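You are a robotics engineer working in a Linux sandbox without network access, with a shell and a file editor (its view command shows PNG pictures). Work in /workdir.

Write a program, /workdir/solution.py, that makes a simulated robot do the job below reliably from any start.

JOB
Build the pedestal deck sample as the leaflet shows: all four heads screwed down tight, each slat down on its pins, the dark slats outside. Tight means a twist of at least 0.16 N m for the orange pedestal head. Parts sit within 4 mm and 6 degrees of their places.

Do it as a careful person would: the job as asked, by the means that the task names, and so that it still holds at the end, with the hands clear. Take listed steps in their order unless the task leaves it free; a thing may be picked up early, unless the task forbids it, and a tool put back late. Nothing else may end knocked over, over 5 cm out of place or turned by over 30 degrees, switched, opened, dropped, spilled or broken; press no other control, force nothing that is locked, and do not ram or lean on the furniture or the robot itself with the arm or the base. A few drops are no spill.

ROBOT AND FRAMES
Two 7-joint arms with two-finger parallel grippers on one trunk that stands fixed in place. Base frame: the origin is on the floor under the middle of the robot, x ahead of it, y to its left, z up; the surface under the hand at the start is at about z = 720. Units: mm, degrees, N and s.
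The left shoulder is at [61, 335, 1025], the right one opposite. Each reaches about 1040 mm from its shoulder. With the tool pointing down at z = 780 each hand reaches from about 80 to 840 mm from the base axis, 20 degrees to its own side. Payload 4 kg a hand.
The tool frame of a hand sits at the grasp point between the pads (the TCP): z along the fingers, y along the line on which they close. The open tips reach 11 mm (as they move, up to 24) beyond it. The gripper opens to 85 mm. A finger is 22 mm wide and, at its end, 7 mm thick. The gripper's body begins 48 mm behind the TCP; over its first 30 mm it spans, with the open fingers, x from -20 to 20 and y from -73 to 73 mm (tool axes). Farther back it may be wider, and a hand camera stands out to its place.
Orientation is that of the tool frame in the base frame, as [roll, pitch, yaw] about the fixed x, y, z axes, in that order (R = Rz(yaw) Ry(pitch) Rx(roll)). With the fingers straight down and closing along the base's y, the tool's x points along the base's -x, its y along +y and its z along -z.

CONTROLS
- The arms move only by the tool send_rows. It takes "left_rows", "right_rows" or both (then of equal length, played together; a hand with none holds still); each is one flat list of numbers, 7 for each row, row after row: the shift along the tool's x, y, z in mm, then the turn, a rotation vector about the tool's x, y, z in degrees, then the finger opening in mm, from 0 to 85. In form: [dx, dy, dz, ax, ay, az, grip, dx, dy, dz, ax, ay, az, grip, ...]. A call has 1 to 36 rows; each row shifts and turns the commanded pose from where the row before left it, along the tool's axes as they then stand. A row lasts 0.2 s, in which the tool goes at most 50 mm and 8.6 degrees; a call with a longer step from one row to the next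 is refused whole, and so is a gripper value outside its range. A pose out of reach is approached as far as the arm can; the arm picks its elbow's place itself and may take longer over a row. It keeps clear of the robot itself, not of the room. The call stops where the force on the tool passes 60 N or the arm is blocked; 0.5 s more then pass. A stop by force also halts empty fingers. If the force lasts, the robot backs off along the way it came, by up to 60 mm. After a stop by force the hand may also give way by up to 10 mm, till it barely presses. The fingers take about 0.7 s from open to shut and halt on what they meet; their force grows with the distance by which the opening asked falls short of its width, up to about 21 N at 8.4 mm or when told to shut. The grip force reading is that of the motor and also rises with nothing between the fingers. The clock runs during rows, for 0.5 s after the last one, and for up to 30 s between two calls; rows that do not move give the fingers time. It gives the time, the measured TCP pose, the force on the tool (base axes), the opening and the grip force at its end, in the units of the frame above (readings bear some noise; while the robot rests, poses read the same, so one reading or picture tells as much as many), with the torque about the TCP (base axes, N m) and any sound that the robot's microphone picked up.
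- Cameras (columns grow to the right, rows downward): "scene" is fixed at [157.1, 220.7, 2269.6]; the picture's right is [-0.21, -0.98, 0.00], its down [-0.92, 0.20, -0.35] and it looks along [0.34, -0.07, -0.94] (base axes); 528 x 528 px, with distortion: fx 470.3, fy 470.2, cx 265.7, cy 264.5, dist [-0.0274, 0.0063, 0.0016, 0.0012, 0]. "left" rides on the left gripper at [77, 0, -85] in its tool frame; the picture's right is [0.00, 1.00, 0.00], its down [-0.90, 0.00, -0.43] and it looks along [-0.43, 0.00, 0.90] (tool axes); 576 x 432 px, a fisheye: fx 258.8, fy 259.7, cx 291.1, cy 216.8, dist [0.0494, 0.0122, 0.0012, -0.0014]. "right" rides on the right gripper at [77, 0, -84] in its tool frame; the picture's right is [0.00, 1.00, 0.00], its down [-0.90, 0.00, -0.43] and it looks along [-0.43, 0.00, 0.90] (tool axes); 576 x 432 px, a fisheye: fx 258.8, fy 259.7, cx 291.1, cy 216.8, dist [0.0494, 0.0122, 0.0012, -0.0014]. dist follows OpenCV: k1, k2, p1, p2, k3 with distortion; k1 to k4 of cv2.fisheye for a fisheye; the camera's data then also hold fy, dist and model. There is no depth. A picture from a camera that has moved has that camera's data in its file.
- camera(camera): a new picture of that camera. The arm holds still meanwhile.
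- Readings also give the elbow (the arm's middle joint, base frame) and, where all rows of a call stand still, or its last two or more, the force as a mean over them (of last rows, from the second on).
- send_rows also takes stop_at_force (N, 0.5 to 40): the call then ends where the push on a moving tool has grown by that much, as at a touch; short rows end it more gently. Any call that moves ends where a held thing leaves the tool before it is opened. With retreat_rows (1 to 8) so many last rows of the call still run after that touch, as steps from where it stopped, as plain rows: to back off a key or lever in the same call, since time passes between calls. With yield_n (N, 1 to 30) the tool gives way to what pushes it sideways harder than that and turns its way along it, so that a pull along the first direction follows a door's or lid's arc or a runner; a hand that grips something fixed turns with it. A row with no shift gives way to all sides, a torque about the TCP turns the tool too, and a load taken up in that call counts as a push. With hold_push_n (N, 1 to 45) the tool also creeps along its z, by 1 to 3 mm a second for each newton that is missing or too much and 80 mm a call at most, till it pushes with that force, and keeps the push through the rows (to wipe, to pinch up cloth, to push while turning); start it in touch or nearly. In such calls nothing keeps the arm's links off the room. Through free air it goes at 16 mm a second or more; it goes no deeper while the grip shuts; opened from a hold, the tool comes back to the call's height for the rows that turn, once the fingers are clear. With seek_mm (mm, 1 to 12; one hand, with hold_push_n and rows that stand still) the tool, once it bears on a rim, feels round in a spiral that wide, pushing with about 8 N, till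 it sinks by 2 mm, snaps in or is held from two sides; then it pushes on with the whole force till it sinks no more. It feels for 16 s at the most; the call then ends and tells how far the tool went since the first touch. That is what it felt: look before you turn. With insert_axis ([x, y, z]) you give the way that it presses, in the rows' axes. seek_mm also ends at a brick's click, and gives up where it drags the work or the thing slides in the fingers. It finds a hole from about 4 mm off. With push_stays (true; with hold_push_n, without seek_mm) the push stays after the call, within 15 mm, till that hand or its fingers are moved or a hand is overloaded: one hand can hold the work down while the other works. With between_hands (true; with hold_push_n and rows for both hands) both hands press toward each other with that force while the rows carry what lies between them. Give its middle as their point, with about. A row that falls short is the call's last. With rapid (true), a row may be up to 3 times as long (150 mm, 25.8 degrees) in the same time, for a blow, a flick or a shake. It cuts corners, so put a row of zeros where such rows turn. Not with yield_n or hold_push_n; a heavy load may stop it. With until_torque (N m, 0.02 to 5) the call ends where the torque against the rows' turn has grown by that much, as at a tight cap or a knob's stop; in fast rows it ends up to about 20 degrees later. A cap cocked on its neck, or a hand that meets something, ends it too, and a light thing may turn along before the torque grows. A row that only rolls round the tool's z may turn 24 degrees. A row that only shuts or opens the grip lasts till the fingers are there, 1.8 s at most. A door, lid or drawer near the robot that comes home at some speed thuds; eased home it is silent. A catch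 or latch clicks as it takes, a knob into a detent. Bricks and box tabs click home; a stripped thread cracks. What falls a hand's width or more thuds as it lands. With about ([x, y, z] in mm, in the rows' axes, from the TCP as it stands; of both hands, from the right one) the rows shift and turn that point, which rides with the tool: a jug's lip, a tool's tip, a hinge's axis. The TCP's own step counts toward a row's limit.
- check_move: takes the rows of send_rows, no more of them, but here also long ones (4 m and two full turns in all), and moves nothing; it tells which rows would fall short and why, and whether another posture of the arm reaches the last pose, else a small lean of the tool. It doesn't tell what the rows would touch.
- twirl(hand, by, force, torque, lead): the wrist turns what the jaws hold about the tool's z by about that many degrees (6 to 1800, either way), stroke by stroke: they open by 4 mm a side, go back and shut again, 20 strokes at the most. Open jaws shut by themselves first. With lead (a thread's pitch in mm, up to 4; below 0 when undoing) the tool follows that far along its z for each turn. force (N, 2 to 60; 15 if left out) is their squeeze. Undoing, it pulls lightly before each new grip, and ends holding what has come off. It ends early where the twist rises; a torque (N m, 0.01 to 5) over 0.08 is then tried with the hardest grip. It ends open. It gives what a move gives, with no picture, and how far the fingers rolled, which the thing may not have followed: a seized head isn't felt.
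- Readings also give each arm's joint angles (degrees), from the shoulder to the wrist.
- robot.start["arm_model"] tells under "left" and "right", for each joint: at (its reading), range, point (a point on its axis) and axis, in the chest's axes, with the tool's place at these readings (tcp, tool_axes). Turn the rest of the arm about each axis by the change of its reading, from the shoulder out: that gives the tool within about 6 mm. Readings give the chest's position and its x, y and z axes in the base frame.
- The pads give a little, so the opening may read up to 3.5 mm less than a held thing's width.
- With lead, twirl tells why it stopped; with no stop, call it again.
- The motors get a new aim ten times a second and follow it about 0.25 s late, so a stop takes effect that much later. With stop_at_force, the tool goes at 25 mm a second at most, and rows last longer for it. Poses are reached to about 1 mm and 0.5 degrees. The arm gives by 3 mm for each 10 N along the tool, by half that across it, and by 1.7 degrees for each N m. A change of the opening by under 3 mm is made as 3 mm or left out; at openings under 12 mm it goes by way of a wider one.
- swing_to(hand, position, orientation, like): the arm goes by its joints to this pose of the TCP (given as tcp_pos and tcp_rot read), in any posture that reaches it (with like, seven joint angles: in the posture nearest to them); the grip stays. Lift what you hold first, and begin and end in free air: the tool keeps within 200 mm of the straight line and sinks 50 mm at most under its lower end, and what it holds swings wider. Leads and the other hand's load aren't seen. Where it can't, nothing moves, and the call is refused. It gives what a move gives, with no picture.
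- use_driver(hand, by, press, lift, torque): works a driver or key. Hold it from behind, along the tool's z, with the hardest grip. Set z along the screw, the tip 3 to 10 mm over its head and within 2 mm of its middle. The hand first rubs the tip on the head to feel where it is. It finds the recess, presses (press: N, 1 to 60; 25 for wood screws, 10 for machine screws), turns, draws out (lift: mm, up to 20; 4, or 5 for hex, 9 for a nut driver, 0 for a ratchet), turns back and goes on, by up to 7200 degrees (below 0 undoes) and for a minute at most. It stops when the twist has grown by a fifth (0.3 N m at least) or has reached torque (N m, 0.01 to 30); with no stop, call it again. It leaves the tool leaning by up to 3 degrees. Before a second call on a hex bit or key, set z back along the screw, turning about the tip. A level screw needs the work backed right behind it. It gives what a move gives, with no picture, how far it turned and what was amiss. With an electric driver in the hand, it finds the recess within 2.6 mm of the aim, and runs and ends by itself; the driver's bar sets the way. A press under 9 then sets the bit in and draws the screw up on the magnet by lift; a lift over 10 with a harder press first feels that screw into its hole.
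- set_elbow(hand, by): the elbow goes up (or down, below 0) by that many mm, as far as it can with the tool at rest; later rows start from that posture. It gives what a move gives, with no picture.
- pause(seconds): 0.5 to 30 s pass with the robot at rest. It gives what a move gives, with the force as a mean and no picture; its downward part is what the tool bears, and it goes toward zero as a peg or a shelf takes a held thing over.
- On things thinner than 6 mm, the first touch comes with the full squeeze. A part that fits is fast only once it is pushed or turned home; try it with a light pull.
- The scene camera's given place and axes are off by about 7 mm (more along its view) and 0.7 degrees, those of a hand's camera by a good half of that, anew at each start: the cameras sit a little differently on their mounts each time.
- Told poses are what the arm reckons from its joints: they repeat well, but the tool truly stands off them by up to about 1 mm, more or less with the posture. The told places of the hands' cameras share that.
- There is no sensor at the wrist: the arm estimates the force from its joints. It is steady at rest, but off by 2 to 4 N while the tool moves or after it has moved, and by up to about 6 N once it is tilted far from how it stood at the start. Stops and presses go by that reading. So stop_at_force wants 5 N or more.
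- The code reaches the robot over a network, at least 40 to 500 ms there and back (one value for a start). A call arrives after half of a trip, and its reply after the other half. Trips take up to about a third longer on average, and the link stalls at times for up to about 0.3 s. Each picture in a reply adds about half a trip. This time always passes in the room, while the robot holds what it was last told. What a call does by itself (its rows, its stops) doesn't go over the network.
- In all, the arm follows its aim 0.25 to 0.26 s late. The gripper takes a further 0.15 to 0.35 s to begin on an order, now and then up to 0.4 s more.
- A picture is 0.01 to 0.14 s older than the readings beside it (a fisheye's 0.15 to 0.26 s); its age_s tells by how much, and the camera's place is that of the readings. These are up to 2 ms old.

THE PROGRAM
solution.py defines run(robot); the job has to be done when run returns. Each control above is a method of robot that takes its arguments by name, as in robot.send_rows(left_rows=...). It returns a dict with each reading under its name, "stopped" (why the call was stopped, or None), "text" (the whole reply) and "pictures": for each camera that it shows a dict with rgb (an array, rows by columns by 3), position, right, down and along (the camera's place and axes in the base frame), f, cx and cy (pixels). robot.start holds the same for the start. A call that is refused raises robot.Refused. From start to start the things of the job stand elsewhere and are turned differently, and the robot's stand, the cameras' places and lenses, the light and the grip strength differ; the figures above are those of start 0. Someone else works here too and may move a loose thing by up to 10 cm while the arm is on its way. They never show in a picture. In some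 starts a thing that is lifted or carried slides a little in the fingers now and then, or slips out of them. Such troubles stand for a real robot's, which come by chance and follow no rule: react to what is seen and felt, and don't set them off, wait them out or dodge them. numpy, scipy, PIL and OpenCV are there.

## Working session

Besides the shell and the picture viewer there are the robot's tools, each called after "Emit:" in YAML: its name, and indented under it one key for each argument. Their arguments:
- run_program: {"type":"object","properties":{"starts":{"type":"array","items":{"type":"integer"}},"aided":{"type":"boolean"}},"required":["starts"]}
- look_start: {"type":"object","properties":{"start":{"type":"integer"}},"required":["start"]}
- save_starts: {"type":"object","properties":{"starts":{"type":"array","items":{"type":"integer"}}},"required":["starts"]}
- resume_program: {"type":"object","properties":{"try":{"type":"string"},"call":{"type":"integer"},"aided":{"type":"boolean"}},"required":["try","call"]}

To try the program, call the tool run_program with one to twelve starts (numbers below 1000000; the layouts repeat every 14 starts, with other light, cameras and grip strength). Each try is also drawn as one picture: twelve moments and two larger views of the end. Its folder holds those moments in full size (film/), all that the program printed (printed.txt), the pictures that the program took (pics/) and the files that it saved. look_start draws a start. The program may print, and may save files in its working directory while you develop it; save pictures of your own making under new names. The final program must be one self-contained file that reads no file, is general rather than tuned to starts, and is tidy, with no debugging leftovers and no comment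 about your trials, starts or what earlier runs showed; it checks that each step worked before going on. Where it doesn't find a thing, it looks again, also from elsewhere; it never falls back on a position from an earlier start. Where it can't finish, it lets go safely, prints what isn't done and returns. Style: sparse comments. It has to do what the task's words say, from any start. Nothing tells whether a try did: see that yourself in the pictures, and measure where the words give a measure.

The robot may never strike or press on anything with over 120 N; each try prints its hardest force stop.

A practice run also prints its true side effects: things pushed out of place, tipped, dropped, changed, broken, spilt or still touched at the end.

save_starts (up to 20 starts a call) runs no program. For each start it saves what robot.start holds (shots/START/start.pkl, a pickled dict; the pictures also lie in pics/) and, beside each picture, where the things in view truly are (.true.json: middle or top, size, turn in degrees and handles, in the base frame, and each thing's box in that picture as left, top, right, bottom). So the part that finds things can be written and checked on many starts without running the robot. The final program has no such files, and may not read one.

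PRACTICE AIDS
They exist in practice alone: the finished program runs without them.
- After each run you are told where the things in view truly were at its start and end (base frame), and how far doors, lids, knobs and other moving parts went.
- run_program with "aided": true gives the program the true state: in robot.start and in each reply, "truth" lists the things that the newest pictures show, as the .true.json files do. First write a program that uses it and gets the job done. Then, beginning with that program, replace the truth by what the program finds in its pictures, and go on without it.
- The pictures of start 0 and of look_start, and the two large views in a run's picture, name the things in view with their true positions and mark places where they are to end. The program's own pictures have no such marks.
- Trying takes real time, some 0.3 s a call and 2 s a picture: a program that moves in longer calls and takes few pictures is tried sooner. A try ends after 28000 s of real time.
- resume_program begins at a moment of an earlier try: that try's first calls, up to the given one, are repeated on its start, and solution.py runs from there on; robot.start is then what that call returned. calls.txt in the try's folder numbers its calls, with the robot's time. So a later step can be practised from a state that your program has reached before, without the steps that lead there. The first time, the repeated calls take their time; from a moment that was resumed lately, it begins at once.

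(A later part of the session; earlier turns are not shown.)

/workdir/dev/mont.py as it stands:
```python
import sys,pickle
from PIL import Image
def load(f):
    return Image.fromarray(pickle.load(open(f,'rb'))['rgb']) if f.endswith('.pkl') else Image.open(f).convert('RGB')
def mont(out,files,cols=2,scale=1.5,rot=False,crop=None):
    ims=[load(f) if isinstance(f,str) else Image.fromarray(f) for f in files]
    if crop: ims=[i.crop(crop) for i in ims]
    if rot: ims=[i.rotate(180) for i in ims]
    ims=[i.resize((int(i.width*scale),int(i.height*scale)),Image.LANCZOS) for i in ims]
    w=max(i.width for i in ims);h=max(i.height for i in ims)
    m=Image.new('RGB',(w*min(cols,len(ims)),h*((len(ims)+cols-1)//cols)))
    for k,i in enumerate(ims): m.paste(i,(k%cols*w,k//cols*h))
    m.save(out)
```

```bash
cd /workdir; cat src/e_find.py src/f_arm.py
```

```text
# ---------------------------------------------------------------- finding things

SEEN = .42


def overhead(views, value, xs, ys, z, unseen):
    """The mean of value(view, points) over the views, on the level plane at z."""
    points = grid(xs, ys, [z])
    total, count = np.full(len(points), .1 * unseen), np.full(len(points), .1)
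    for view in views:
        steep = unit(view.pose[:3, 3] - points)[:, 2]
        seen = steep > .4
        seen[seen] = view.shows(points[seen])
        total[seen] += 4 * steep[seen] ** 3 * value(view, points[seen])
        count[seen] += 4 * steep[seen] ** 3
    return (total / count).astype(np.float32).reshape(len(xs), len(ys))


def find_paver(views, z):
    """By the dark feet of its four pedestals."""
    xs, ys, cells = np.arange(300., 1200, 5), np.arange(-600., 1000, 5), np.arange(-135., 136, 5)
    dark = overhead(views, lambda v, at: np.median(v.tints[..., 2]) - sample(v.tints, v.pixels(at))[:, 2], xs, ys, z + 18, 0)
    size, guesses = (len(cells),) * 2, []
    contrast = np.sqrt(cv2.blur(dark ** 2, size) - cv2.blur(dark, size) ** 2 + .01)
    for yaw in range(-88, 89, 4):
        feet = (SHAPES['paver'].distance(apply(turn(z=-yaw), grid(cells, cells, [14]))) < 0).reshape(size)
        match = cv2.filter2D(dark, -1, (feet - feet.mean()) / feet.std()) / contrast
        i, j = np.unravel_index(match.argmax(), match.shape)
        guesses.append((match[i, j], xs[i], ys[j], yaw))
    _, x, y, yaw = max(guesses)
    paver = Thing('paver', shift(x, y, z) @ turn(z=yaw))
    best = best_views(paver, views, 1)
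    align([paver], best, (10, 10, 6, .01, .01, 4))
    return paver if edge_support(paver, best).min() > .5 else None


def find_board(views, paver):
    board = Thing('board', paver.pose @ shift(z=-BOARD[2]))
    xs, ys = np.arange(-400., 401, 4), np.arange(-900., 901, 4)
    points = apply(paver.pose, grid(xs, ys, [0]))
    wood = np.max([view.looks_like('board', points) * view.shows(points) * (unit(view.pose[:3, 3] - points)[:, 2] > .7)
                   for view in views], 0)
    table = np.max([view.looks_like('table', points) * view.shows(points) for view in views], 0)
    match = cv2.blur((wood - 2 * table + .3).reshape(len(xs), -1), (BOARD[1::-1] / 4).astype(int).tolist())
    i, j = np.unravel_index(match.argmax(), match.shape)
    board.pose = board.pose @ shift(xs[i], ys[j])
    align([board], views, (8, 8, .01, .01, .01, 1), [paver])
    return board


def stances(kind, tumbled):
    """The ways in which a part can rest on a level surface, each with the turns about the vertical that differ."""
    if kind == 'pad':
        ways = [(0, 1), (90, 180)]
    elif kind == 'head':
        ways = [(0, 1), (90, 360), (139, 360)]
    else:
        ways = [(0, 180), (90, 360), (180, 180)] if kind in ('joist', 'rim') else [(0, 180), (90, 180)]
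    for roll, period in ways if tumbled else ways[:1]:
        solid = SHAPES[kind]
        x, y, _ = apply(turn(x=roll), solid.filling(4.).mean(0))
        pose = shift(-x, -y, -apply(turn(x=roll), solid.corners)[:, 2].min()) @ turn(x=roll)
        yield pose, np.arange(0, period, 15 if kind in DISCS else 3)


def guesses(kind, views, xs, ys, level, stance, yaws):
    """Poses at which the colours on two level planes match the part's sections, with their merits."""
    solid, cell = SHAPES[kind], xs[1] - xs[0]
    inner = apply(stance, solid.filling(4.))
    cells = np.arange(-(n := int((np.abs(inner[:, :2]).max() + 14) / cell)), n + 1) * cell
    layers = []
    for z in np.percentile(inner[:, 2], [95] if kind == 'joist' else [5, 95]):
        inside = (solid.distance(apply(inv(stance), grid(cells, cells, [z]))) < 0).astype(np.float32).reshape(len(cells), -1)
        around = cv2.dilate(inside, cv2.getStructuringElement(cv2.MORPH_ELLIPSE, (9, 9))) - inside
        layers.append((overhead(views, lambda view, at: view.looks_like(kind, at), xs, ys, level + z, .3),
                       inside / inside.sum() - .7 * around / around.sum()))
    matches = np.array([np.mean([cv2.filter2D(odds, -1, cv2.warpAffine(mask, cv2.getRotationMatrix2D((n, n), float(yaw), 1),
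                                                                       mask.shape), borderType=cv2.BORDER_CONSTANT)
                                 for odds, mask in layers], 0) for yaw in yaws])
    best = matches.max(0)
    for i, j in np.argwhere((best == cv2.dilate(best, np.ones((13, 13)))) & (best > .15)):
        yield best[i, j], shift(xs[i], ys[j], level) @ turn(z=yaws[matches[:, i, j].argmax()]) @ stance


def overlaps(thing, others):
    points = apply(thing.pose, thing.solid.filling(4.)[::7])
    return any((other.solid.distance(apply(inv(other.pose), points)) < -1.5).mean() > (.4 if other.kind == 'paver' else .15)
               for other in others if other is not thing)


def refine(part, views, others, terrain):
    """Fits the part as it lies, level or tipped over an edge beneath it. Gives the support."""
    views, results = best_views(part, views), []

    def attempt(pose, tipped):
        part.pose = pose
        align([part], views, (5, 5, .8, 1.5, 1.5, 4) if tipped else (5, 5, .6, .2, .2, 4), others, shift(*part.middle))
        results.append((support(part, views, others) * (not overlaps(part, others)) - .02 * tipped, part.pose, tipped))
        merit, part.pose, tipped = max(results, key=lambda result: result[0])
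        return merit, tipped

    merit, tipped = attempt(part.pose, False)
    for _ in range(2):
        for pose in terrain.tippings(part) if merit > .12 else ():
            merit, tipped = attempt(pose, True)
        if merit < .62 and part.kind not in DISCS and edge_support(part, views, others)[1] > .35:
            for pose in [part.pose @ shift(along) for along in (8, -8, 16, -16, 26, -26)]:
                merit, tipped = attempt(pose, tipped) if merit < .62 else (merit, tipped)
        elif not tipped:
            break
    return merit


def best_fit(part, views, others, starts, sigma, frame=None):
    """Fits the part from one start after another, till one is well borne out. Gives the support."""
    results = []
    for part.pose in starts:
        align([part], views, sigma, others, frame)
        results.append((support(part, views, others) - .03 * bool(results), part.pose))
        if results[-1][0] > .72:
            break
    merit, part.pose = max(results, key=lambda result: result[0])
    return merit


def seek(kind, count, views, others, low, high, levels, tumbled=False):
    """Up to count parts of a kind, besides the known things, between two corners of the table."""
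    xs, ys = (np.arange(a, b, 2.5) for a, b in zip(low[:2], high[:2]))
    ranked = sorted((guess for level in levels for stance in stances(kind, tumbled)
                     for guess in guesses(kind, views, xs, ys, level, *stance)), key=lambda guess: -guess[0])
    terrain, tried, found = Terrain(others), [], []
    for _, pose in ranked:
        part = Thing(kind, pose)
        sure = [other for merit, other in tried if merit > .75 and not tumbled]
        if len(sure) >= count or len(tried) >= count + (14 if tumbled else 5):
            break
        if not overlaps(part, others + sure) and terrain.bears(part):
            tried.append((refine(part, views, others + sure, terrain), part))
    for merit, part in sorted(tried, key=lambda result: -result[0]):
        if merit > SEEN and len(found) < count and not overlaps(part, found):
            found.append(part)
    return found


# ---------------------------------------------------------------- arms

WRIST = 309.5
REACH = 725.
OPEN = 85.


class Arm:
    """Poses are those of the point between the pads, as the hand's camera sees it."""

    def __init__(self, robot, name):
        self.robot, self.name = robot, name
        model = robot.start['arm_model'][name]
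        self.shoulder = np.add(robot.start['chest position'], [*model['point'][0][:2], model['point'][1][2]])
        self.roll_sign = -np.sign(np.dot(model['axis'][6], model['tool_axes'][2]))
        self.rest = shift(*self.shoulder) @ shift(240, 40 * np.sign(self.shoulder[1]), -10) @ DOWN
        self.fingers, self.grip = np.eye(4), OPEN
        self.load = self.hold = None
        self.read(robot.start)
        self.camera = Camera(robot.start['pictures'][name], self.pose)

    def read(self, reply):
        told = shift(*reply[self.name + '_tcp_pos'])
        told[:3, :3] = Rotation.from_euler('xyz', reply[self.name + '_tcp_rot'], degrees=True).as_matrix()
        self.pose, self.gap = told @ self.fingers, reply[self.name + '_finger_gap']
        self.torque = np.array(reply[self.name + '_torque'])
        self.roll = self.roll_sign * reply[self.name + '_joint angles'][6]
        if self.load:
            self.load.pose = self.pose @ self.hold
        return reply['stopped']

    def correct(self, fingers):
        self.pose, self.fingers = self.pose @ inv(self.fingers) @ fingers, fingers

    def send(self, poses, **options):
        """Plays one row for each pose. Gives the reason if they were stopped."""
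        for first in range(0, len(poses), 36):
            told = [T @ inv(self.fingers) for T in [self.pose, *poses[first:first + 36]]]
            steps = [inv(a) @ b for a, b in zip(told, told[1:])]
            rows = [round(float(v), 4) for T in steps for v in (*T[:3, 3], *rotvec(T), self.grip)]
            stopped = self.read(self.robot.send_rows(**{self.name + '_rows': rows}, **options))
            if stopped:
                return stopped
        return None

    def stretch(self, poses):
        """From the shoulder to the wrist."""
        return poses[..., :3, 3] - WRIST * poses[..., :3, 2] - self.shoulder

    def bearing(self, point):
        return np.degrees(np.arctan2(point[1] - self.shoulder[1], point[0] - self.shoulder[0]))

    def coordinates(self, pose, roll=0.):
        """Position, lean and twist; of the equal twists, the one that the wrist takes near this roll."""
        tilt = swing(-pose[:3, 2])
        near = self.bearing(self.shoulder + self.stretch(pose)) + roll
        return np.r_[pose[:3, 3], tilt, near + wrap(heading(turn(*-tilt) @ pose) - near)]

    def route(self, goals, step=45.):
        poses, a = [], self.coordinates(self.pose, self.roll)
        for goal in goals:
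            way = self.coordinates(goal) - a
            if abs(wrap(way[6])) < 15:
                way[6] = wrap(way[6])
            n = int(max(np.linalg.norm(way[:3]) / step, (np.linalg.norm(way[3:6]) + abs(way[6])) / 8.4)) + 1
            poses += [shift(*c[:3]) @ turn(*c[3:6]) @ turn(z=c[6]) @ DOWN for c in np.linspace(a, a + way, n + 1)[1:]]
            a = a + way
        return poses

    def strain(self, poses, slack=0.):
        """How awkward each of these poses is; infinite where the arm cannot take it."""
        stretch = self.stretch(poses)
        length = np.maximum(np.linalg.norm(stretch, axis=1), np.linalg.norm(stretch + 16 * UP, axis=1))
        ahead, aside, along = np.einsum('ni,nij->jn', unit(stretch), poses[:, :3, :3])
        roll, tilt = np.abs(np.degrees(np.arctan2(aside, ahead))), np.degrees(np.arccos(np.clip(-poses[:, 2, 2], -1, 1)))
        able = (length < REACH + slack) & (length > 330) & (roll < 125 + slack) & (along > -.4) & (along < .9) & (tilt < 56 + slack)
        return np.where(able, (roll / 150) ** 2 + (tilt / 25) ** 2 + np.maximum(0, length - 705) / 40, np.inf)

    def drawn_in(self, pose):
        """The pose, moved level toward the shoulder until it is in reach."""
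        stretch = self.stretch(pose)
        level = stretch * [1, 1, 0]
        excess = np.linalg.norm(level) - np.sqrt(max((REACH + 2) ** 2 - stretch[2] ** 2, 0))
        return shift(*-unit(level) * max(excess, 0)) @ pose

    def leaned(self, pose, pivot):
        """The pose, leaned about the pivot toward the shoulder until it is in reach."""
        axis = unit(np.cross(self.stretch(pose), UP))
        for angle in range(36):
            result = about(pivot, turn(*axis * angle)) @ pose
            if np.linalg.norm(self.stretch(result)) < REACH - 8:
                break
        return self.drawn_in(result)

    def vantage(self, point, roll, height, tilt=0.):
        """A pose from which the camera has a good view of the point."""
        twist = self.bearing(point) + roll
        return self.leaned(shift(*point) @ turn(z=twist) @ shift(-25, 0, height) @ DOWN @ turn(y=tilt), point)

    def move(self, *goals):
        poses = self.route(goals)
        stopped = self.send(poses + poses[-1:])
        self.check_load()
        if stopped or apart(self.pose, goals[-1]) > 6 or np.linalg.norm(rotvec(inv(self.pose) @ goals[-1])) > 4:
            raise Trouble(f'the {self.name} arm did not get there ({stopped or "out of reach"})')

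    def feel(self, *goals, force=8., step=4.):
        """Moves gently. Tells whether a touch stopped the hand."""
        poses = self.route(goals, step)
        stopped = self.send(poses + poses[-1:], stop_at_force=force)
        self.check_load()
        return bool(stopped)

    def check_load(self):
        if self.load and self.gap < 5:
            part, self.load = self.load, None
            raise Slipped(part)

        if opening != self.grip:
            self.grip = opening
            self.send([self.pose] * 2)

    def twist(self):
        """The torque about the vertical, as a mean over a few readings."""
        readings = [self.torque[2]]
        for _ in range(4):
            self.read(self.robot.pause(seconds=.5))
            readings.append(self.torque[2])
        return abs(np.mean(readings))

    def look(self):
        return View(self.robot.camera(camera=self.name)['pictures'][self.name], self.camera, self.gap)
```

```bash
cd /workdir; cat src/g_plan.py src/z_debug.py dev/h.py
```

```text
# ---------------------------------------------------------------- choosing grips

# A grip: the tool's pose in the part's frame, the part's width there, the opening, and how far it may sit higher.
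Grip = collections.namedtuple('Grip', 'pose width opening spare cost')
# One way to take a grip: the part's pose, turned as its symmetry allows, and how far the hand is raised to be clear.
Choice = collections.namedtuple('Choice', 'cost grip twist rise')
NO_CHOICE = Choice(np.inf, None, None, 0.)
# From how far over its seat a part may be let go, and from how far over it the seat guides it.
DROP = dict(head=3., pad=6., joist=6., rim=4., sand=14., walnut=14.)
ENTRY = dict(head=9., pad=21., joist=13., rim=13., sand=10., walnut=10.)


@functools.lru_cache(None)
def grips(kind):
    """Rims and slats are held off their middle, so that the camera sees one end."""
    tilts = np.arange(-30, 53, 7.5)
    if kind == 'head':
        ways = [(53, (0, 0, 16), 10, tilt, 0, 8, 0) for tilt in tilts]
    elif kind == 'pad':
        ways = [(48, (0, 0, 4), 4.5, tilt, x, 5, abs(x) / 25) for tilt in tilts for x in (-5, 0, 5)]
    elif kind == 'joist':
        ways = [(30, (x, 0, 16), 10, tilt, 0, 12, abs(x) / 8) for tilt in tilts[1:-1] for x in (-14, 0, 14)]
    elif kind == 'rim':
        ways = [(12, (x, 0, 36), 11, tilt, 0, 10, (30 - x) / 20) for tilt in tilts[1:-2] for x in (30, 0)]
    else:
        ways = [(48, (x, 0, 12), 9, tilt, 0, 9, (30 - x) / 20) for tilt in tilts[1:-1] for x in (30, 0, -30)]
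        ways += [(48, (28, 0, 16), 3.5, 0, 0, 1, .5)]
    return [Grip(shift(*point) @ DOWN @ turn(y=tilt) @ shift(x, 0, depth - tip(width)), width, width + play, spare, cost + extra)
            for width, point, depth, tilt, x, spare, cost in ways for play, extra in ((16, 0), (7, .8))]


@functools.lru_cache(None)
def hand_points(width, opening):
    """Points on the fingers and on the rest of the hand, over their way from one gap to another."""
    shapes = [hand_shape(gap) for gap in sorted({width, (width + opening) // 2, opening})]
    fingers = np.vstack([shape[0].skin(4.) for shape in shapes])
    mounts = Solid().box((55, 100), (-20, 20), (-125, -75)).box((-65, -40), (-25, 25), (-160, -95))
    mounts.box((0, 95), (-48, 48), (-175, -145)).piece(np.vstack([ring(42, -100, 8), ring(60, -330, 8)]))
    return fingers[fingers[:, 2] > -8], np.vstack([shapes[-1][1].skin(12.), mounts.skin(18.)])


def cheapest(choices):
    return min(choices, key=lambda choice: choice.cost, default=NO_CHOICE)


@functools.lru_cache(None)
def symmetries(kind, leaning=False):
    """Rims and slats may lean as they enter, which brings the far seats into reach."""
    leans = range(-19, 20) if leaning and kind in ('rim', 'sand', 'walnut') else (0,)
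    return np.array([turn(x=a) @ turn(z=b) for a in leans for b in range(0, 360, 15 if kind in DISCS else 180)])


def choose(arm, pose, twists, grip, terrain, spare, slack=0.):
    """The best of the twists for an arm to have this grip on a part at this pose."""
    tools = pose @ twists @ grip.pose
    change = (3 - np.einsum('ij,nij->n', arm.pose[:3, :3], tools[:, :3, :3])).clip(0) ** .25
    costs = arm.strain(tools, slack) + grip.cost + 30 * np.abs(twists[:, 1, 2]) + change * (.8 if arm.load else .1)
    able = np.isfinite(costs)
    if not able.any():
        return NO_CHOICE
    tools, twists, (fingers, body) = tools[able], twists[able], hand_points(grip.width, grip.opening)
    rise = np.maximum(terrain.rise(tools, fingers, 1) + .7, terrain.rise(tools, body, 9) + 5).clip(min=0)
    tight = terrain.rise(tools, fingers, 5) > rise + 2
    costs = np.where(rise <= spare, costs[able] + 2 * (rise / spare) ** 2 + tight, np.inf)
    best = costs.argmin()
    return Choice(costs[best], grip, twists[best], rise[best])


def choose_pick(arm, kind, pose, terrain, onward):
    """The best pick, where onward lists the grips that will do, each with the cost of what follows."""
    best = NO_CHOICE
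    for extra, grip in sorted(onward, key=lambda item: item[0]):
        if extra + grip.cost < best.cost:
            choice = choose(arm, pose, symmetries(kind), grip, terrain, grip.spare)
            best = cheapest([best, choice._replace(cost=choice.cost + extra)])
    return best


def free_spots(kind, board, terrain, arms, start):
    """Clear places on the board for a part, the handiest for these arms first."""
    cells = grid(*(spread(35 - size / 2, size / 2 - 35, 18) for size in BOARD[:2]), [BOARD[2]])
    spots = np.array([board.pose @ shift(*cell) @ turn(z=yaw) for cell in cells for yaw in ((0,) if kind in DISCS else (0, 90))])
    skin = SHAPES[kind].skin(8.)
    room = [terrain.rise(spots, skin[skin[:, 2] < 1], margin) < .5 for margin in (9, 25)]
    edge = (BOARD[:2] / 2 - np.abs((inv(board.pose) @ spots)[:, :2, 3])).min(1)
    costs = np.linalg.norm(spots[:, :3, 3] - start, axis=1) / 300 + 1.5 * ~room[1] + np.maximum(0, 80 - edge) / 50
    for arm in arms:
        costs += np.maximum(0, np.linalg.norm((spots[:, :3, 3] - arm.shoulder)[:, :2], axis=1) - 700) / 70
    return [(costs[i], spots[i]) for i in np.argsort(costs) if room[0][i]]




# ---------------------------------------------------------------- development only
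import pickle, time, traceback
np.set_printoptions(precision=2, suppress=True, linewidth=200)
class Rec:
    def __init__(s, r):
        s.r = r; s.start = r.start; s.f = open('rec.pkl', 'wb'); s.put('start', {}, r.start); s.Refused = r.Refused; s.n = 0; s.clock = 0
    def put(s, *a): pickle.dump(a, s.f); s.f.flush()
    def __getattr__(s, n):
        def f(**k):
            s.n += 1
            try: o = getattr(s.r, n)(**k)
            except s.Refused as e: s.put(n, k, {'refused': str(e)}); raise
            s.put(n, k, o); s.clock = o.get('clock', s.clock); s.last = o; return o
        return f
_run = run
def run(robot):
    global ROB
    ROB = robot if hasattr(type(robot), 'replay') else Rec(robot)
    try: _run(ROB)
    except Exception: traceback.print_exc(); print(traceback.format_exc())
    print('END clock', ROB.clock, 'cpu', round(time.process_time()))
DBG = open('dbg.txt', 'w')
def log(*a): print('#%d t%.0f' % (ROB.n, ROB.clock), *a, flush=True, file=DBG)
_send = Arm.send
def send(self, poses, **o):
    r = _send(self, poses, **o); L = ROB.last
    log(' ', self.name[0], len(poses), 'to', poses[-1][:3, 3].round(1), 'err', (self.pose[:3, 3] - poses[-1][:3, 3]).round(1), np.linalg.norm(rotvec(inv(self.pose) @ poses[-1])).round(1),
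        'gap', self.gap, 'F', L[self.name + '_wrist_force'], 'j', np.round(L[self.name + '_joint angles']).astype(int)[[2, 3, 5, 6]], *(['Tz', self.torque[2]] if 'until_torque' in o else []), *(['STOP', r] if r else []))
    return r
Arm.send = send
import sys,pickle,json,glob,time
sys.path.insert(0,'dev')
for f in sorted(glob.glob('src/[a-y]_*.py')): exec(compile(open(f).read(),f,'exec'))
from mont import mont
np.set_printoptions(precision=2,suppress=True,linewidth=200)
NAMES={'black':'pad','orang':'head','alumi':'joist','ivory':'rim','sand ':'sand','walnu':'walnut','pedes':'paver'}
def truth(s):
    seen={}
    for c in ('scene','left','right'):
        for t in json.load(open(f'shots/{s%14}/pics/000_{c}.true.json'))['things']: seen[tuple(t['centre'])]=t
    out=[]
    for t in seen.values():
        k=NAMES[t['name'][:5]]
        if k=='paver': continue
        th=Thing(k,shift(*t['centre'])@turn(z=t['yaw']+90*(k=='joist'))@shift(z=-t['size'][2]/2)); th.tilt=t['tilt']; out.append(th)
    return out
def old(n,run):
    c=pickle.load(open(f'runs/{run}/{n}.pkl','rb')); c['tool']=np.eye(4); c['tool'][:3,:3]=c['R']; c['tool'][:3,3]=c['p']; return c
def draw(view,things,sc=2,others=(),mask=False):
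    im=np.clip((view.image+1.5*view.image.mean(2,keepdims=True))/2.5,0,255).astype(np.uint8)
    if mask: im[view.free==0,2]=120
    im=cv2.resize(im,None,fx=sc,fy=sc,interpolation=cv2.INTER_CUBIC)
    for t in things:
        o=Outline(t,view,others,2.5)
        for p,m,s in zip(o.pixels(o.points),o.misses(),o.strength): cv2.circle(im,tuple(np.round((p+.5)*sc-.5).astype(int).tolist()),1 if sc>1.5 else 0,(0,255,0) if abs(m)<1.3 and s>6 else (0,120,255),-1)
    return im
def records(run):
    f=open(glob.glob(f'runs/{run}/rec.pkl')[-1],'rb'); out=[]
    while True:
        try: out.append(pickle.load(f))
        except Exception: return out
def survey_views(s):
    if s<14:
        P=[[old(side+str(i),'006_start%d'%s) for i in range(6)] for side in 'LR']; cams=[Camera(p[0],p[0]['tool']) for p in P]
    else:
        rec=records('009_start%d'%s)
        class R: start=rec[0][2]
        cams=[Arm(R,n).camera for n in ('left','right')]; P=[[o['pictures'][n] for c,k,o in rec if c=='camera' and k['camera']==n] for n in ('left','right')]
    L,Rv=[[View(p,c,85) for p in ps] for ps,c in zip(P,cams)]
    paver=Thing('paver',shift(688+50*(s%14==1),183,731))
    fl=calibrate(L[:4],[paver],[(9,9,9,.01,.01,2)]); fr=calibrate(Rv,[paver],[(.1,.1,.1,.01,.01,.02)])
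    return paver,L,Rv,fl,fr
ALL=(0,1,4,12,13,15,17,19,20,23,24,25,26)
```

```bash
cd /workdir; cat src/h_job.py
```

```text
# ---------------------------------------------------------------- the job

TABLE = 720.
LEAD = 4.
TIGHT = .3
# Heights of the parts' undersides over that of the paver.
HEAD_LOOSE, HEAD_TIGHT, PAD_SEAT, JOIST_SEAT = 37., 25., 56., 64.
STUDS = [(x, y) for x in (STUD_X, -STUD_X) for y in (STUD_Y, -STUD_Y)]
STEPS = ([('head', x, y) for x, y in STUDS] + [('pad', x, y) for x, y in STUDS]
         + [('joist', 0, y) for y in (STUD_Y, -STUD_Y)] + [('rim', x, 0) for x in (SLOT, -SLOT)]
         + [('sand', x, 0) for x in (PINS[2], PINS[1])] + [('walnut', x, 0) for x in (PINS[3], PINS[0])])
# Where each arm looks from: the point in the paver's frame, the wrist's roll, the height and the tilt.
STATIONS = dict(left=[(0, 0, -135, 170, 0), (0, 0, -55, 150, -15), (0, 0, 35, 150, 10), (0, 0, 125, 150, -20),
                      (-15, 330, 80, 210, 0), (-15, 490, 0, 190, 0)],
                right=[(-20, -430, 150, 210, 0), (0, -450, 70, 200, 0), (40, -430, -10, 200, 0), (-40, -460, -90, 200, 0),
                       (-20, -210, -100, 180, 0), (-40, -120, -25, 170, 0)])


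def raised(pose, by):
    return shift(z=by) @ pose


def backed_off(tool, by):
    """Up by so much, in the plane between the pads."""
    way = UP - tool[2, 1] * tool[:3, 1]
    return shift(*way * by / way[2]) @ tool


class Job:
    def __init__(self, robot):
        self.robot = robot
        self.arms = self.left, self.right = Arm(robot, 'left'), Arm(robot, 'right')
        self.board = self.paver = self.room = None
        self.loose, self.placed, self.lost, self.racks = [], {}, [], []

    # ------------------------------------------------------------ what is where

    def things(self, but=None):
        return [thing for thing in [self.board, self.paver, *self.placed.values(), *self.loose] if thing is not but]

    def terrain(self, but=None):
        return Terrain(self.things(but) + self.racks + [self.room])

    def seat(self, step):
        kind, x, y = step
        if kind in ('head', 'pad', 'joist'):
            return self.paver.pose @ shift(x, y, dict(head=HEAD_LOOSE, pad=PAD_SEAT, joist=JOIST_SEAT)[kind])
        a, b = (apply(self.placed['joist', 0, side].pose, (x, 0, 0)) for side in (-STUD_Y, STUD_Y))
        z = self.paver.pose[2, 3] + JOIST_SEAT + (.5 if kind == 'rim' else 28)
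        return shift(*(a + b)[:2] / 2, z) @ turn(z=np.degrees(np.arctan2(*(b - a)[1::-1])))

    def survey(self):
        views = [View(self.robot.start['pictures'][arm.name], arm.camera, arm.gap) for arm in self.arms]
        for y in (200, 450, -50, None):
            self.paver = find_paver(views, TABLE + BOARD[2])
            if self.paver:
                break
            if y is None:
                raise Trouble('the paver was not found')
            self.left.move(self.left.vantage((680, y, TABLE), -90, 260))
            views = [self.left.look()]
        views = {arm: [] for arm in self.arms}
        for arm in self.arms:
            for pose in self.stations(arm):
                arm.move(pose)
                views[arm].append(arm.look())
            arm.move(arm.rest)
        left, right = views.values()
        self.left.correct(calibrate(left[:4], [self.paver], [(9, 9, 9, .01, .01, 2)]))
        calibrate(right, [copy.copy(self.paver)], [(.1, .1, .1, .01, .01, .02)])
        learn_plywood(self.paver, left)
        learn_plywood(self.paver, right)
        self.board = find_board(left + right, self.paver)
        self.room = Thing('room', self.board.pose)
        self.right.correct(calibrate(right, [copy.copy(self.paver), copy.copy(self.board)],
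                                     [(1, 1, .7, .01, .01, .2), (1.5, 3, .7, .01, .01, .2)]))
        self.take_stock(left + right, COUNTS)
        self.racks = [Thing('rack', part.pose) for part in self.loose if part.kind == 'rim']

    def stations(self, arm):
        return [arm.vantage(apply(self.paver.pose, (x, y, 0)), *way) for x, y, *way in STATIONS[arm.name]]

    def missing(self, kind):
        return COUNTS[kind] - sum(thing.kind == kind for thing in self.things())

    def take_stock(self, views, kinds, near=None, tumbled=False):
        corners = apply(self.board.pose, self.board.solid.corners)
        low, high = corners.min(0) - 120, corners.max(0) + (220, 80, 0)
        for kind in kinds:
            if near is not None:
                low, high = (near + side * (190 if kind in DISCS else 290) for side in (-1, 1))
            levels = self.paver.pose[2, 3] + np.array([-11, 0, 14, 30, 48, 66, 92, 112] if tumbled else [0])
            if self.missing(kind):
                self.loose += seek(kind, self.missing(kind), views, self.things(), low, high, levels, tumbled)

    def search(self, kind, near=None):
        """Looks for a part round where it was last, and then all over the table."""
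        if near is not None:
            near = np.r_[near[:2], self.paver.pose[2, 3]]
            arm = min(self.arms, key=lambda a: np.linalg.norm(a.shoulder - near) + 150 * (apart(a.pose, a.rest) < 10))
            views = []
            for roll in (0, -70, 70):
                self.travel(arm, arm.vantage(near, roll, 200))
                views.append(arm.look())
                if roll:
                    self.take_stock(views, [kind], near, tumbled=roll > 0)
                if not self.missing(kind):
                    return
        views = []
        for arm in self.arms:
            for pose in self.stations(arm)[1:]:
                self.travel(arm, arm.drawn_in(raised(pose, 30)))
                views.append(arm.look())
        for tumbled in (False, True):
            self.take_stock(views, [kind], tumbled=tumbled)

    def lose(self, part):
        self.loose = [other for other in self.loose if other is not part]
        self.lost.append(part)

    def track_deck(self, view, others):
        """Takes up the small error that the arm's poses have in its present posture."""
        deck = [self.paver, *self.placed.values()]
        align(deck, [view], (.5, .5, .3, .01, .01, .1), others, reaches=(4, 2.5, 2))
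        for joist in deck:
            if joist.kind == 'joist':
                align([joist], [view], (.4, .4, .01, .01, .01, .3), others, reaches=(3, 2))

    # ------------------------------------------------------------ moving parts

    def travel(self, arm, goal):
        """Goes over everything to the goal, once the other arm is out of the way."""
        for other in self.arms:
            if other is not arm and goal is not arm.rest and apart(other.pose, other.rest) > 10:
                self.travel(other, other.rest)
        way = np.array([arm.pose] + arm.route([goal], 20))
        points = np.vstack(hand_points(round(arm.gap), max(round(arm.gap), round(arm.grip))))
        if arm.load:
            points = np.vstack([points, apply(arm.hold, arm.load.solid.skin(8.))])
        lowest = (points @ way[:, 2, :3].T + way[:, 2, 3]).min(0)
        rise = np.max([Terrain(self.things(arm.load)).rise(way, points, 22) + 18, self.paver.pose[2, 3] + 60 - lowest,
                       Terrain([self.board, self.room]).rise(way, points, 9) + 5], axis=0)
        top = (way[:, 2, 3] + rise)[rise > 0].max(initial=0)
        if top > self.paver.pose[2, 3] + 380:
            raise Trouble('there is no free way')
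        arm.move(*(arm.drawn_in(raised(T, top - T[2, 3])) for T in (arm.pose, goal) if T[2, 3] < top), goal)

    def still_there(self, part, view, sigma):
        before, others = part.pose, self.things(part)
        tilt = 2 if lean(part.pose) > 2.5 else .3
        if best_fit(part, [view], others, [before], (sigma, sigma, .5, tilt, tilt, sigma / 2), shift(*part.middle)) < SEEN:
            part.pose = before
            return False
        return True

    def pick(self, arm, part, choice):
        def tool():
            return raised(part.pose @ choice.twist @ grip.pose, choice.rise)

        grip, planned = choice.grip, part.pose
        arm.grip = grip.opening
        hover = arm.drawn_in(backed_off(tool(), 65))
        self.travel(arm, hover)
        view = arm.look()
        if not self.still_there(part, view, 3):
            self.lose(part)
            raise Trouble(f'a {part.kind} is not where it was')
        if apart(planned, part.pose) > 6:
            raise Trouble(f'a {part.kind} has shifted')
        choice = choose(arm, part.pose, choice.twist[None], grip, self.terrain(part), grip.spare + 1, slack=5)
        if choice.cost == np.inf:
            raise Trouble(f'there is no room to take a {part.kind}')
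        arm.feel(arm.drawn_in(backed_off(tool(), 30)), tool(), step=5)
        if arm.pose[2, 3] > tool()[2, 3] + 2.5 or not self.still_there(part, arm.look(), 1):
            arm.move(hover)
            self.lose(part)
            raise Trouble(f'the fingers did not get round a {part.kind}')
        arm.set_grip(0)
        if not -5 < arm.gap - grip.width < 3:
            self.let_go(arm, grip.opening)
            self.lose(part)
            raise Trouble(f'a {part.kind} was not gripped')
        hold = inv(arm.pose) @ part.pose @ choice.twist
        x, _, z = apply(hold, part.solid.filling(4.).mean(0))
        pitch = np.degrees(np.arctan2(-hold[2, 0], hold[0, 0]))
        arm.load, arm.hold = part, shift(x, 0, z) @ turn(y=pitch) @ DOWN @ shift(*-part.solid.filling(4.).mean(0))
        arm.feel(arm.drawn_in(raised(arm.pose, 16)), force=15, step=5)
        return grip

    def measure_hold(self, arm, view):
        """The part may have slid or swung between the pads."""
        part, pads = arm.load, arm.pose @ shift(z=tip(arm.gap) - 6)
        slides = sorted(grid((0, -9, 9, -18, 18), (0, 8), (0, -9, 9, -20, 20)).tolist(), key=np.linalg.norm)
        starts = [pads @ shift(x, 0, z) @ turn(y=pitch) @ inv(pads) @ part.pose for x, z, pitch in slides]
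        if best_fit(part, [view], [], starts, (4, .4, 2, .5, 4, .5), pads) < SEEN:
            part.pose = arm.pose @ arm.hold
            raise Trouble(f'a {part.kind} does not sit in the fingers as it did')
        arm.hold = inv(arm.pose) @ part.pose

    def let_go(self, arm, opening, aside=(0, 0, 0)):
        arm.load = None
        arm.set_grip(opening)
        clear = shift(*aside) @ arm.pose
        if np.linalg.norm(aside) > 1:
            clear = arm.leaned(clear, clear[:3, 3])
            arm.feel(clear, step=2)
        arm.move(*(arm.drawn_in(backed_off(clear, by)) for by in (12, 28, 55)))

    def set_down(self, arm, grip, spot):
        part, terrain = arm.load, self.terrain(arm.load)
        choice = choose(arm, spot, symmetries(part.kind), grip._replace(pose=inv(arm.hold)), terrain, 7, slack=3)
        if choice.cost == np.inf:
            raise Trouble(f'a {part.kind} cannot be set down')
        self.travel(arm, arm.drawn_in(raised(spot @ choice.twist @ inv(arm.hold), 30)))
        self.measure_hold(arm, arm.look())
        tool = spot @ choice.twist @ inv(arm.hold)
        if not arm.feel(arm.drawn_in(raised(tool, 22)), raised(tool, 4), step=5):
            arm.feel(raised(tool, -.5), force=6, step=1.5)
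        self.let_go(arm, grip.opening)

    def fetch(self, step):
        """Gets a part for this step into the left hand, by way of a free spot if it cannot be taken straight."""
        kind, seat = step[0], self.seat(step)
        parts = [part for part in self.loose if part.kind == kind]
        parts = [part for part in parts if np.linalg.norm((part.middle - seat[:3, 3])[:2]) < 45] or parts
        terrains = {part: self.terrain(part) for part in parts}
        onward = [(choose(self.left, seat, symmetries(kind, True), grip, terrains[parts[0]], DROP[kind]).cost, grip)
                  for grip in grips(kind)]
        least = min(cost for cost, _ in onward)
        picks = {part: choose_pick(self.left, kind, part.pose, terrains[part], onward) for part in parts}
        part = min(parts, key=lambda p: picks[p].cost)
        relays = [self.plan_relay(p, terrains[p], onward) for p in parts] if picks[part].cost > least + 3 else []
        cost, arm, moved, choice, spot = min(relays, key=lambda relay: relay[0], default=(np.inf,) * 5)
        if cost < picks[part].cost:
            self.set_down(arm, self.pick(arm, moved, choice), spot)
            part = moved
            picks[part] = choose_pick(self.left, kind, part.pose, terrains[part], onward)
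        if picks[part].cost == np.inf:
            raise Trouble(f'no way was found to take a {kind}')
        return self.pick(self.left, part, picks[part])

    def make_room(self, step):
        """Moves aside the parts that the hand could hardly get at once this step is done."""
        kind = step[0]
        deck, coming = Thing('deck', self.paver.pose), Thing(kind, self.seat(step))
        for part in list(self.loose):
            if deck.solid.distance(apply(inv(deck.pose), [part.middle]))[0] < 110:
                others, any_grip = self.things(part) + [self.room], [(0, grip) for grip in grips(part.kind)]
                now, then = (choose_pick(self.left, part.kind, part.pose, Terrain(others + more), any_grip).cost
                             for more in ([], [coming]))
                if then > now + 1.6 and (part.kind != kind or sum(other.kind == kind for other in self.loose) > 1):
                    cost, arm, _, choice, spot = self.plan_relay(part, self.terrain(part), any_grip)
                    if cost < np.inf:
                        self.set_down(arm, self.pick(arm, part, choice), spot)

    def plan_relay(self, part, terrain, onward):
        best = np.inf, None, part, None, None
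        later = Terrain(self.things(part) + self.racks + [self.room, Thing('deck', self.paver.pose)])
        for arm in self.arms:
            picks = sorted((choose(arm, part.pose, symmetries(part.kind), grip, terrain, grip.spare) for grip in grips(part.kind)),
                           key=lambda choice: choice.cost)[:8]
            if picks[0].cost == np.inf:
                continue
            for extra, spot in free_spots(part.kind, self.board, later, {arm, self.left}, part.middle)[:36:5]:
                first = cheapest(pick._replace(cost=pick.cost + choose(arm, spot, symmetries(part.kind), pick.grip, terrain, 6).cost)
                                 for pick in picks if pick.grip)
                cost = 1 + extra / 2 + first.cost + choose_pick(self.left, part.kind, spot, later, onward).cost
                if cost < best[0]:
                    best = cost, arm, part, first, spot
        return best

    def insert(self, step, grip):
        arm, part, kind = self.left, self.left.load, step[0]
        terrain = self.terrain(part)

        def aim():
            seat = self.seat(step)
            choice = choose(arm, seat, symmetries(kind, True), grip._replace(pose=inv(arm.hold)), terrain, DROP[kind] + 1, 3)
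            if choice.cost == np.inf:
                raise Trouble(f'a {kind} cannot be seated as it is held')
            return seat, seat @ choice.twist @ inv(arm.hold), choice.rise

        seat, tool, rise = aim()
        self.travel(arm, arm.drawn_in(raised(tool, ENTRY[kind] + 22)))
        for dx, dy in ((0, 0), (0, 0), (0, 1.2), (0, -1.2), (1.2, 0), (-1.2, 0)):
            for _ in range(3):
                view = arm.look()
                self.measure_hold(arm, view)
                self.track_deck(view, self.things())
                before, (seat, tool, rise) = tool, aim()
                arm.feel(arm.drawn_in(raised(tool, ENTRY[kind] + 8)), step=5)
                if apart(before, tool) < 2.5 and np.linalg.norm(rotvec(inv(before) @ tool)) < 3:
                    break
            tool = raised(shift(*seat[:3, :3] @ (dx, dy, 0)) @ tool, rise + .5)
            arm.feel(arm.drawn_in(raised(tool, max(ENTRY[kind] + 3 - rise, 0))), tool, force=6, step=2)
            if part.pose[2, 3] - seat[2, 3] < max(ENTRY[kind] - 3.5, rise + 2):
                pads = apply(arm.pose, (0, 0, tip(arm.gap) - 8))
                upright = about(part.pose[:3, 3], turn(*-swing(part.pose[:3, 2])))
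                return self.let_go(arm, grip.opening, (apply(upright, pads) - pads) * [1, 1, 0] * (kind == 'rim'))
            arm.move(arm.drawn_in(raised(arm.pose, 10)))
        raise Trouble(f'a {kind} did not go into its seat')

    def inspect(self, part, seat):
        """Gives how far the part stands over its seat and beside it."""
        arm = self.left
        if part.kind not in DISCS:
            side = arm.pose[:3, 1] * [1, 1, 0]
            side *= -np.sign(side @ arm.stretch(arm.pose))
            arm.move(arm.drawn_in(shift(*side * (70 + side @ (seat[:3, 3] - arm.pose[:3, 3]))) @ arm.pose))
        view, others = arm.look(), self.things(part)
        part.pose = seat
        self.track_deck(view, others + [part])
        starts = [seat @ shift(z=z) @ turn(y=pitch) for z, pitch in ((0, 0), (5, 0), (11, 0), (5, 3.5), (5, -3.5))]
        if best_fit(part, [view], others, starts, (1.5, 1, 3, 3, 2, 1)) < SEEN:
            return np.inf, np.inf
        spots = np.zeros((1, 3)) if part.kind in DISCS else grid((-STUD_Y, STUD_Y), [0], [0])
        moves = apply(inv(seat) @ part.pose, spots) - spots
        return moves[:, 2].max() + 9 * (lean(part.pose) > 5), np.abs(moves[:, :2]).max()

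    def press(self, part, seat):
        arm = self.left
        top = apply(part.pose, (0, 0, dict(head=31, joist=28).get(part.kind, part.solid.high[2])))
        arm.grip = 28 if part.kind in DISCS else 0
        twist = arm.bearing(top) + wrap(heading(seat) - arm.bearing(top), 180)
        tool = arm.leaned(shift(*top) @ turn(z=twist) @ DOWN @ shift(z=-tip(arm.grip) - 8), top)
        self.travel(arm, arm.drawn_in(raised(tool, 25)))
        arm.feel(tool, raised(tool, seat[2, 3] - part.pose[2, 3] - (9 if part.kind == 'rim' else 14)), force=10, step=2)
        arm.move(arm.drawn_in(raised(tool, 45)))
        arm.set_grip(70)

    def fit_part(self, step):
        grip = self.fetch(step)
        part = self.left.load
        self.insert(step, grip)
        for presses in range(3):
            high, beside = self.inspect(part, self.seat(step))
            if high < 2.2 and beside < 3:
                self.loose.remove(part)
                self.placed[step] = part
                return
            if beside > 5 or presses == 2:
                break
            self.press(part, self.seat(step))
        self.lose(part)
        raise Trouble(f'a {part.kind} does not sit right')

    def screw(self, step):
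        """Turns a head down stroke by stroke, slowly at the end, until it resists."""
        arm, head, stud = self.left, self.placed[step], self.paver.pose @ shift(*step[1:])

        def tool(roll, height):
            return stud @ turn(z=bearing + roll) @ shift(z=max(height, HEAD_TIGHT) + 17) @ DOWN @ turn(y=tilt) @ shift(z=-10)

        bearing = arm.bearing(stud[:3, 3]) - heading(stud)
        for tilt in range(0, 32, 2):
            rolls = [roll for roll in range(0, 121, 15) if np.isfinite(arm.strain(tool(roll, HEAD_TIGHT)[None])[0])]
            if len(rolls) > 3:
                break
        else:
            raise Trouble('a head is out of reach')
        height, sweep = min(HEAD_LOOSE, (inv(stud) @ head.pose)[2, 3] + .5), rolls[-1]
        arm.grip = 68
        self.travel(arm, arm.drawn_in(raised(tool(sweep, height), 65)))
        if arm.feel(arm.drawn_in(raised(tool(sweep, height), 30)), tool(sweep, height), step=5):
            raise Trouble('the fingers did not get round a head')
        tight = False
        while not tight and height > HEAD_TIGHT - 1.2 * LEAD:
            arm.set_grip(68)
            arm.send([tool(roll, height) for roll in np.r_[np.arange(self.roll(stud, bearing), sweep, 14), sweep, sweep]], rapid=True)
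            arm.set_grip(0)
            if abs(arm.gap - 52) > 4:
                break
            while not tight and (roll := self.roll(stud, bearing)) > 3 - sweep:
                free = (height - HEAD_TIGHT) / LEAD * 360 - 100
                angles = spread(0, min(free, roll + sweep), 13) if free > 15 else spread(0, roll + sweep, 4)
                angles += angles[0]
                stopped = arm.send([tool(roll - a, height - a / 360 * LEAD) for a in angles], rapid=True, until_torque=TIGHT)
                height -= (roll - self.roll(stud, bearing)) / 360 * LEAD
                if stopped or abs(arm.torque[2]) > .2:
                    tight = arm.twist() > TIGHT - .05
                if stopped and not tight and roll - self.roll(stud, bearing) < 1:
                    height -= .3
                    break
        self.let_go(arm, 68)
        high, beside = self.inspect(head, stud @ shift(z=HEAD_TIGHT))
        if not tight or high > 2.2 or beside > 3:
            raise Trouble('a head is not screwed down')
        head.pose = self.paver.pose @ shift(*step[1:], HEAD_TIGHT)

    def roll(self, stud, bearing):
        side = (inv(stud) @ self.left.pose)[:3, 1]
        return wrap(np.degrees(np.arctan2(side[0], -side[1])) - bearing)

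    # ------------------------------------------------------------ the whole

    def free_hands(self):
        """Puts down whatever is still held, and lifts the hands."""
        for arm in self.arms:
            if arm.load:
                part, terrain = arm.load, self.terrain(arm.load)
                grip = Grip(inv(arm.hold), round(arm.gap), round(arm.gap) + 14, 0, 0)
                for _, spot in free_spots(part.kind, self.board, terrain, {arm, self.left}, part.middle)[:60:3]:
                    choice = choose(arm, spot, symmetries(part.kind), grip, terrain, 6)
                    if choice.cost < np.inf:
                        tool = spot @ choice.twist @ grip.pose
                        self.travel(arm, arm.drawn_in(raised(tool, 40)))
                        arm.feel(raised(tool, -2), force=6, step=2.5)
                        break
                else:
                    arm.feel(raised(arm.pose, self.board.pose[2, 3] - arm.pose[2, 3]), force=6)
                self.lose(part)
                self.let_go(arm, grip.opening)

    def do(self, step):
        for _ in range(8):
            try:
                self.free_hands()
                while self.lost:
                    part = self.lost.pop()
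                    self.search(part.kind, part.middle)
                if step not in self.placed:
                    if not any(part.kind == step[0] for part in self.loose):
                        self.search(step[0])
                    if not any(part.kind == step[0] for part in self.loose):
                        raise Trouble(f'no {step[0]} was found')
                    self.make_room(step)
                    self.fit_part(step)
                if step[0] == 'head':
                    self.screw(step)
                return True
            except (Trouble, self.robot.Refused) as trouble:
                print(f'Trying again: {trouble}.')
                if isinstance(trouble, Slipped):
                    self.lose(trouble.part)
        return False


def run(robot):
    job, todo = Job(robot), list(STEPS)
    job.survey()
    while todo and job.do(todo[0]):
        todo.pop(0)
    job.free_hands()
    for arm in job.arms:
        job.travel(arm, arm.rest)
    print('Not done: ' + ', '.join(kind for kind, _, _ in todo) if todo else 'The deck sample is built.')
```

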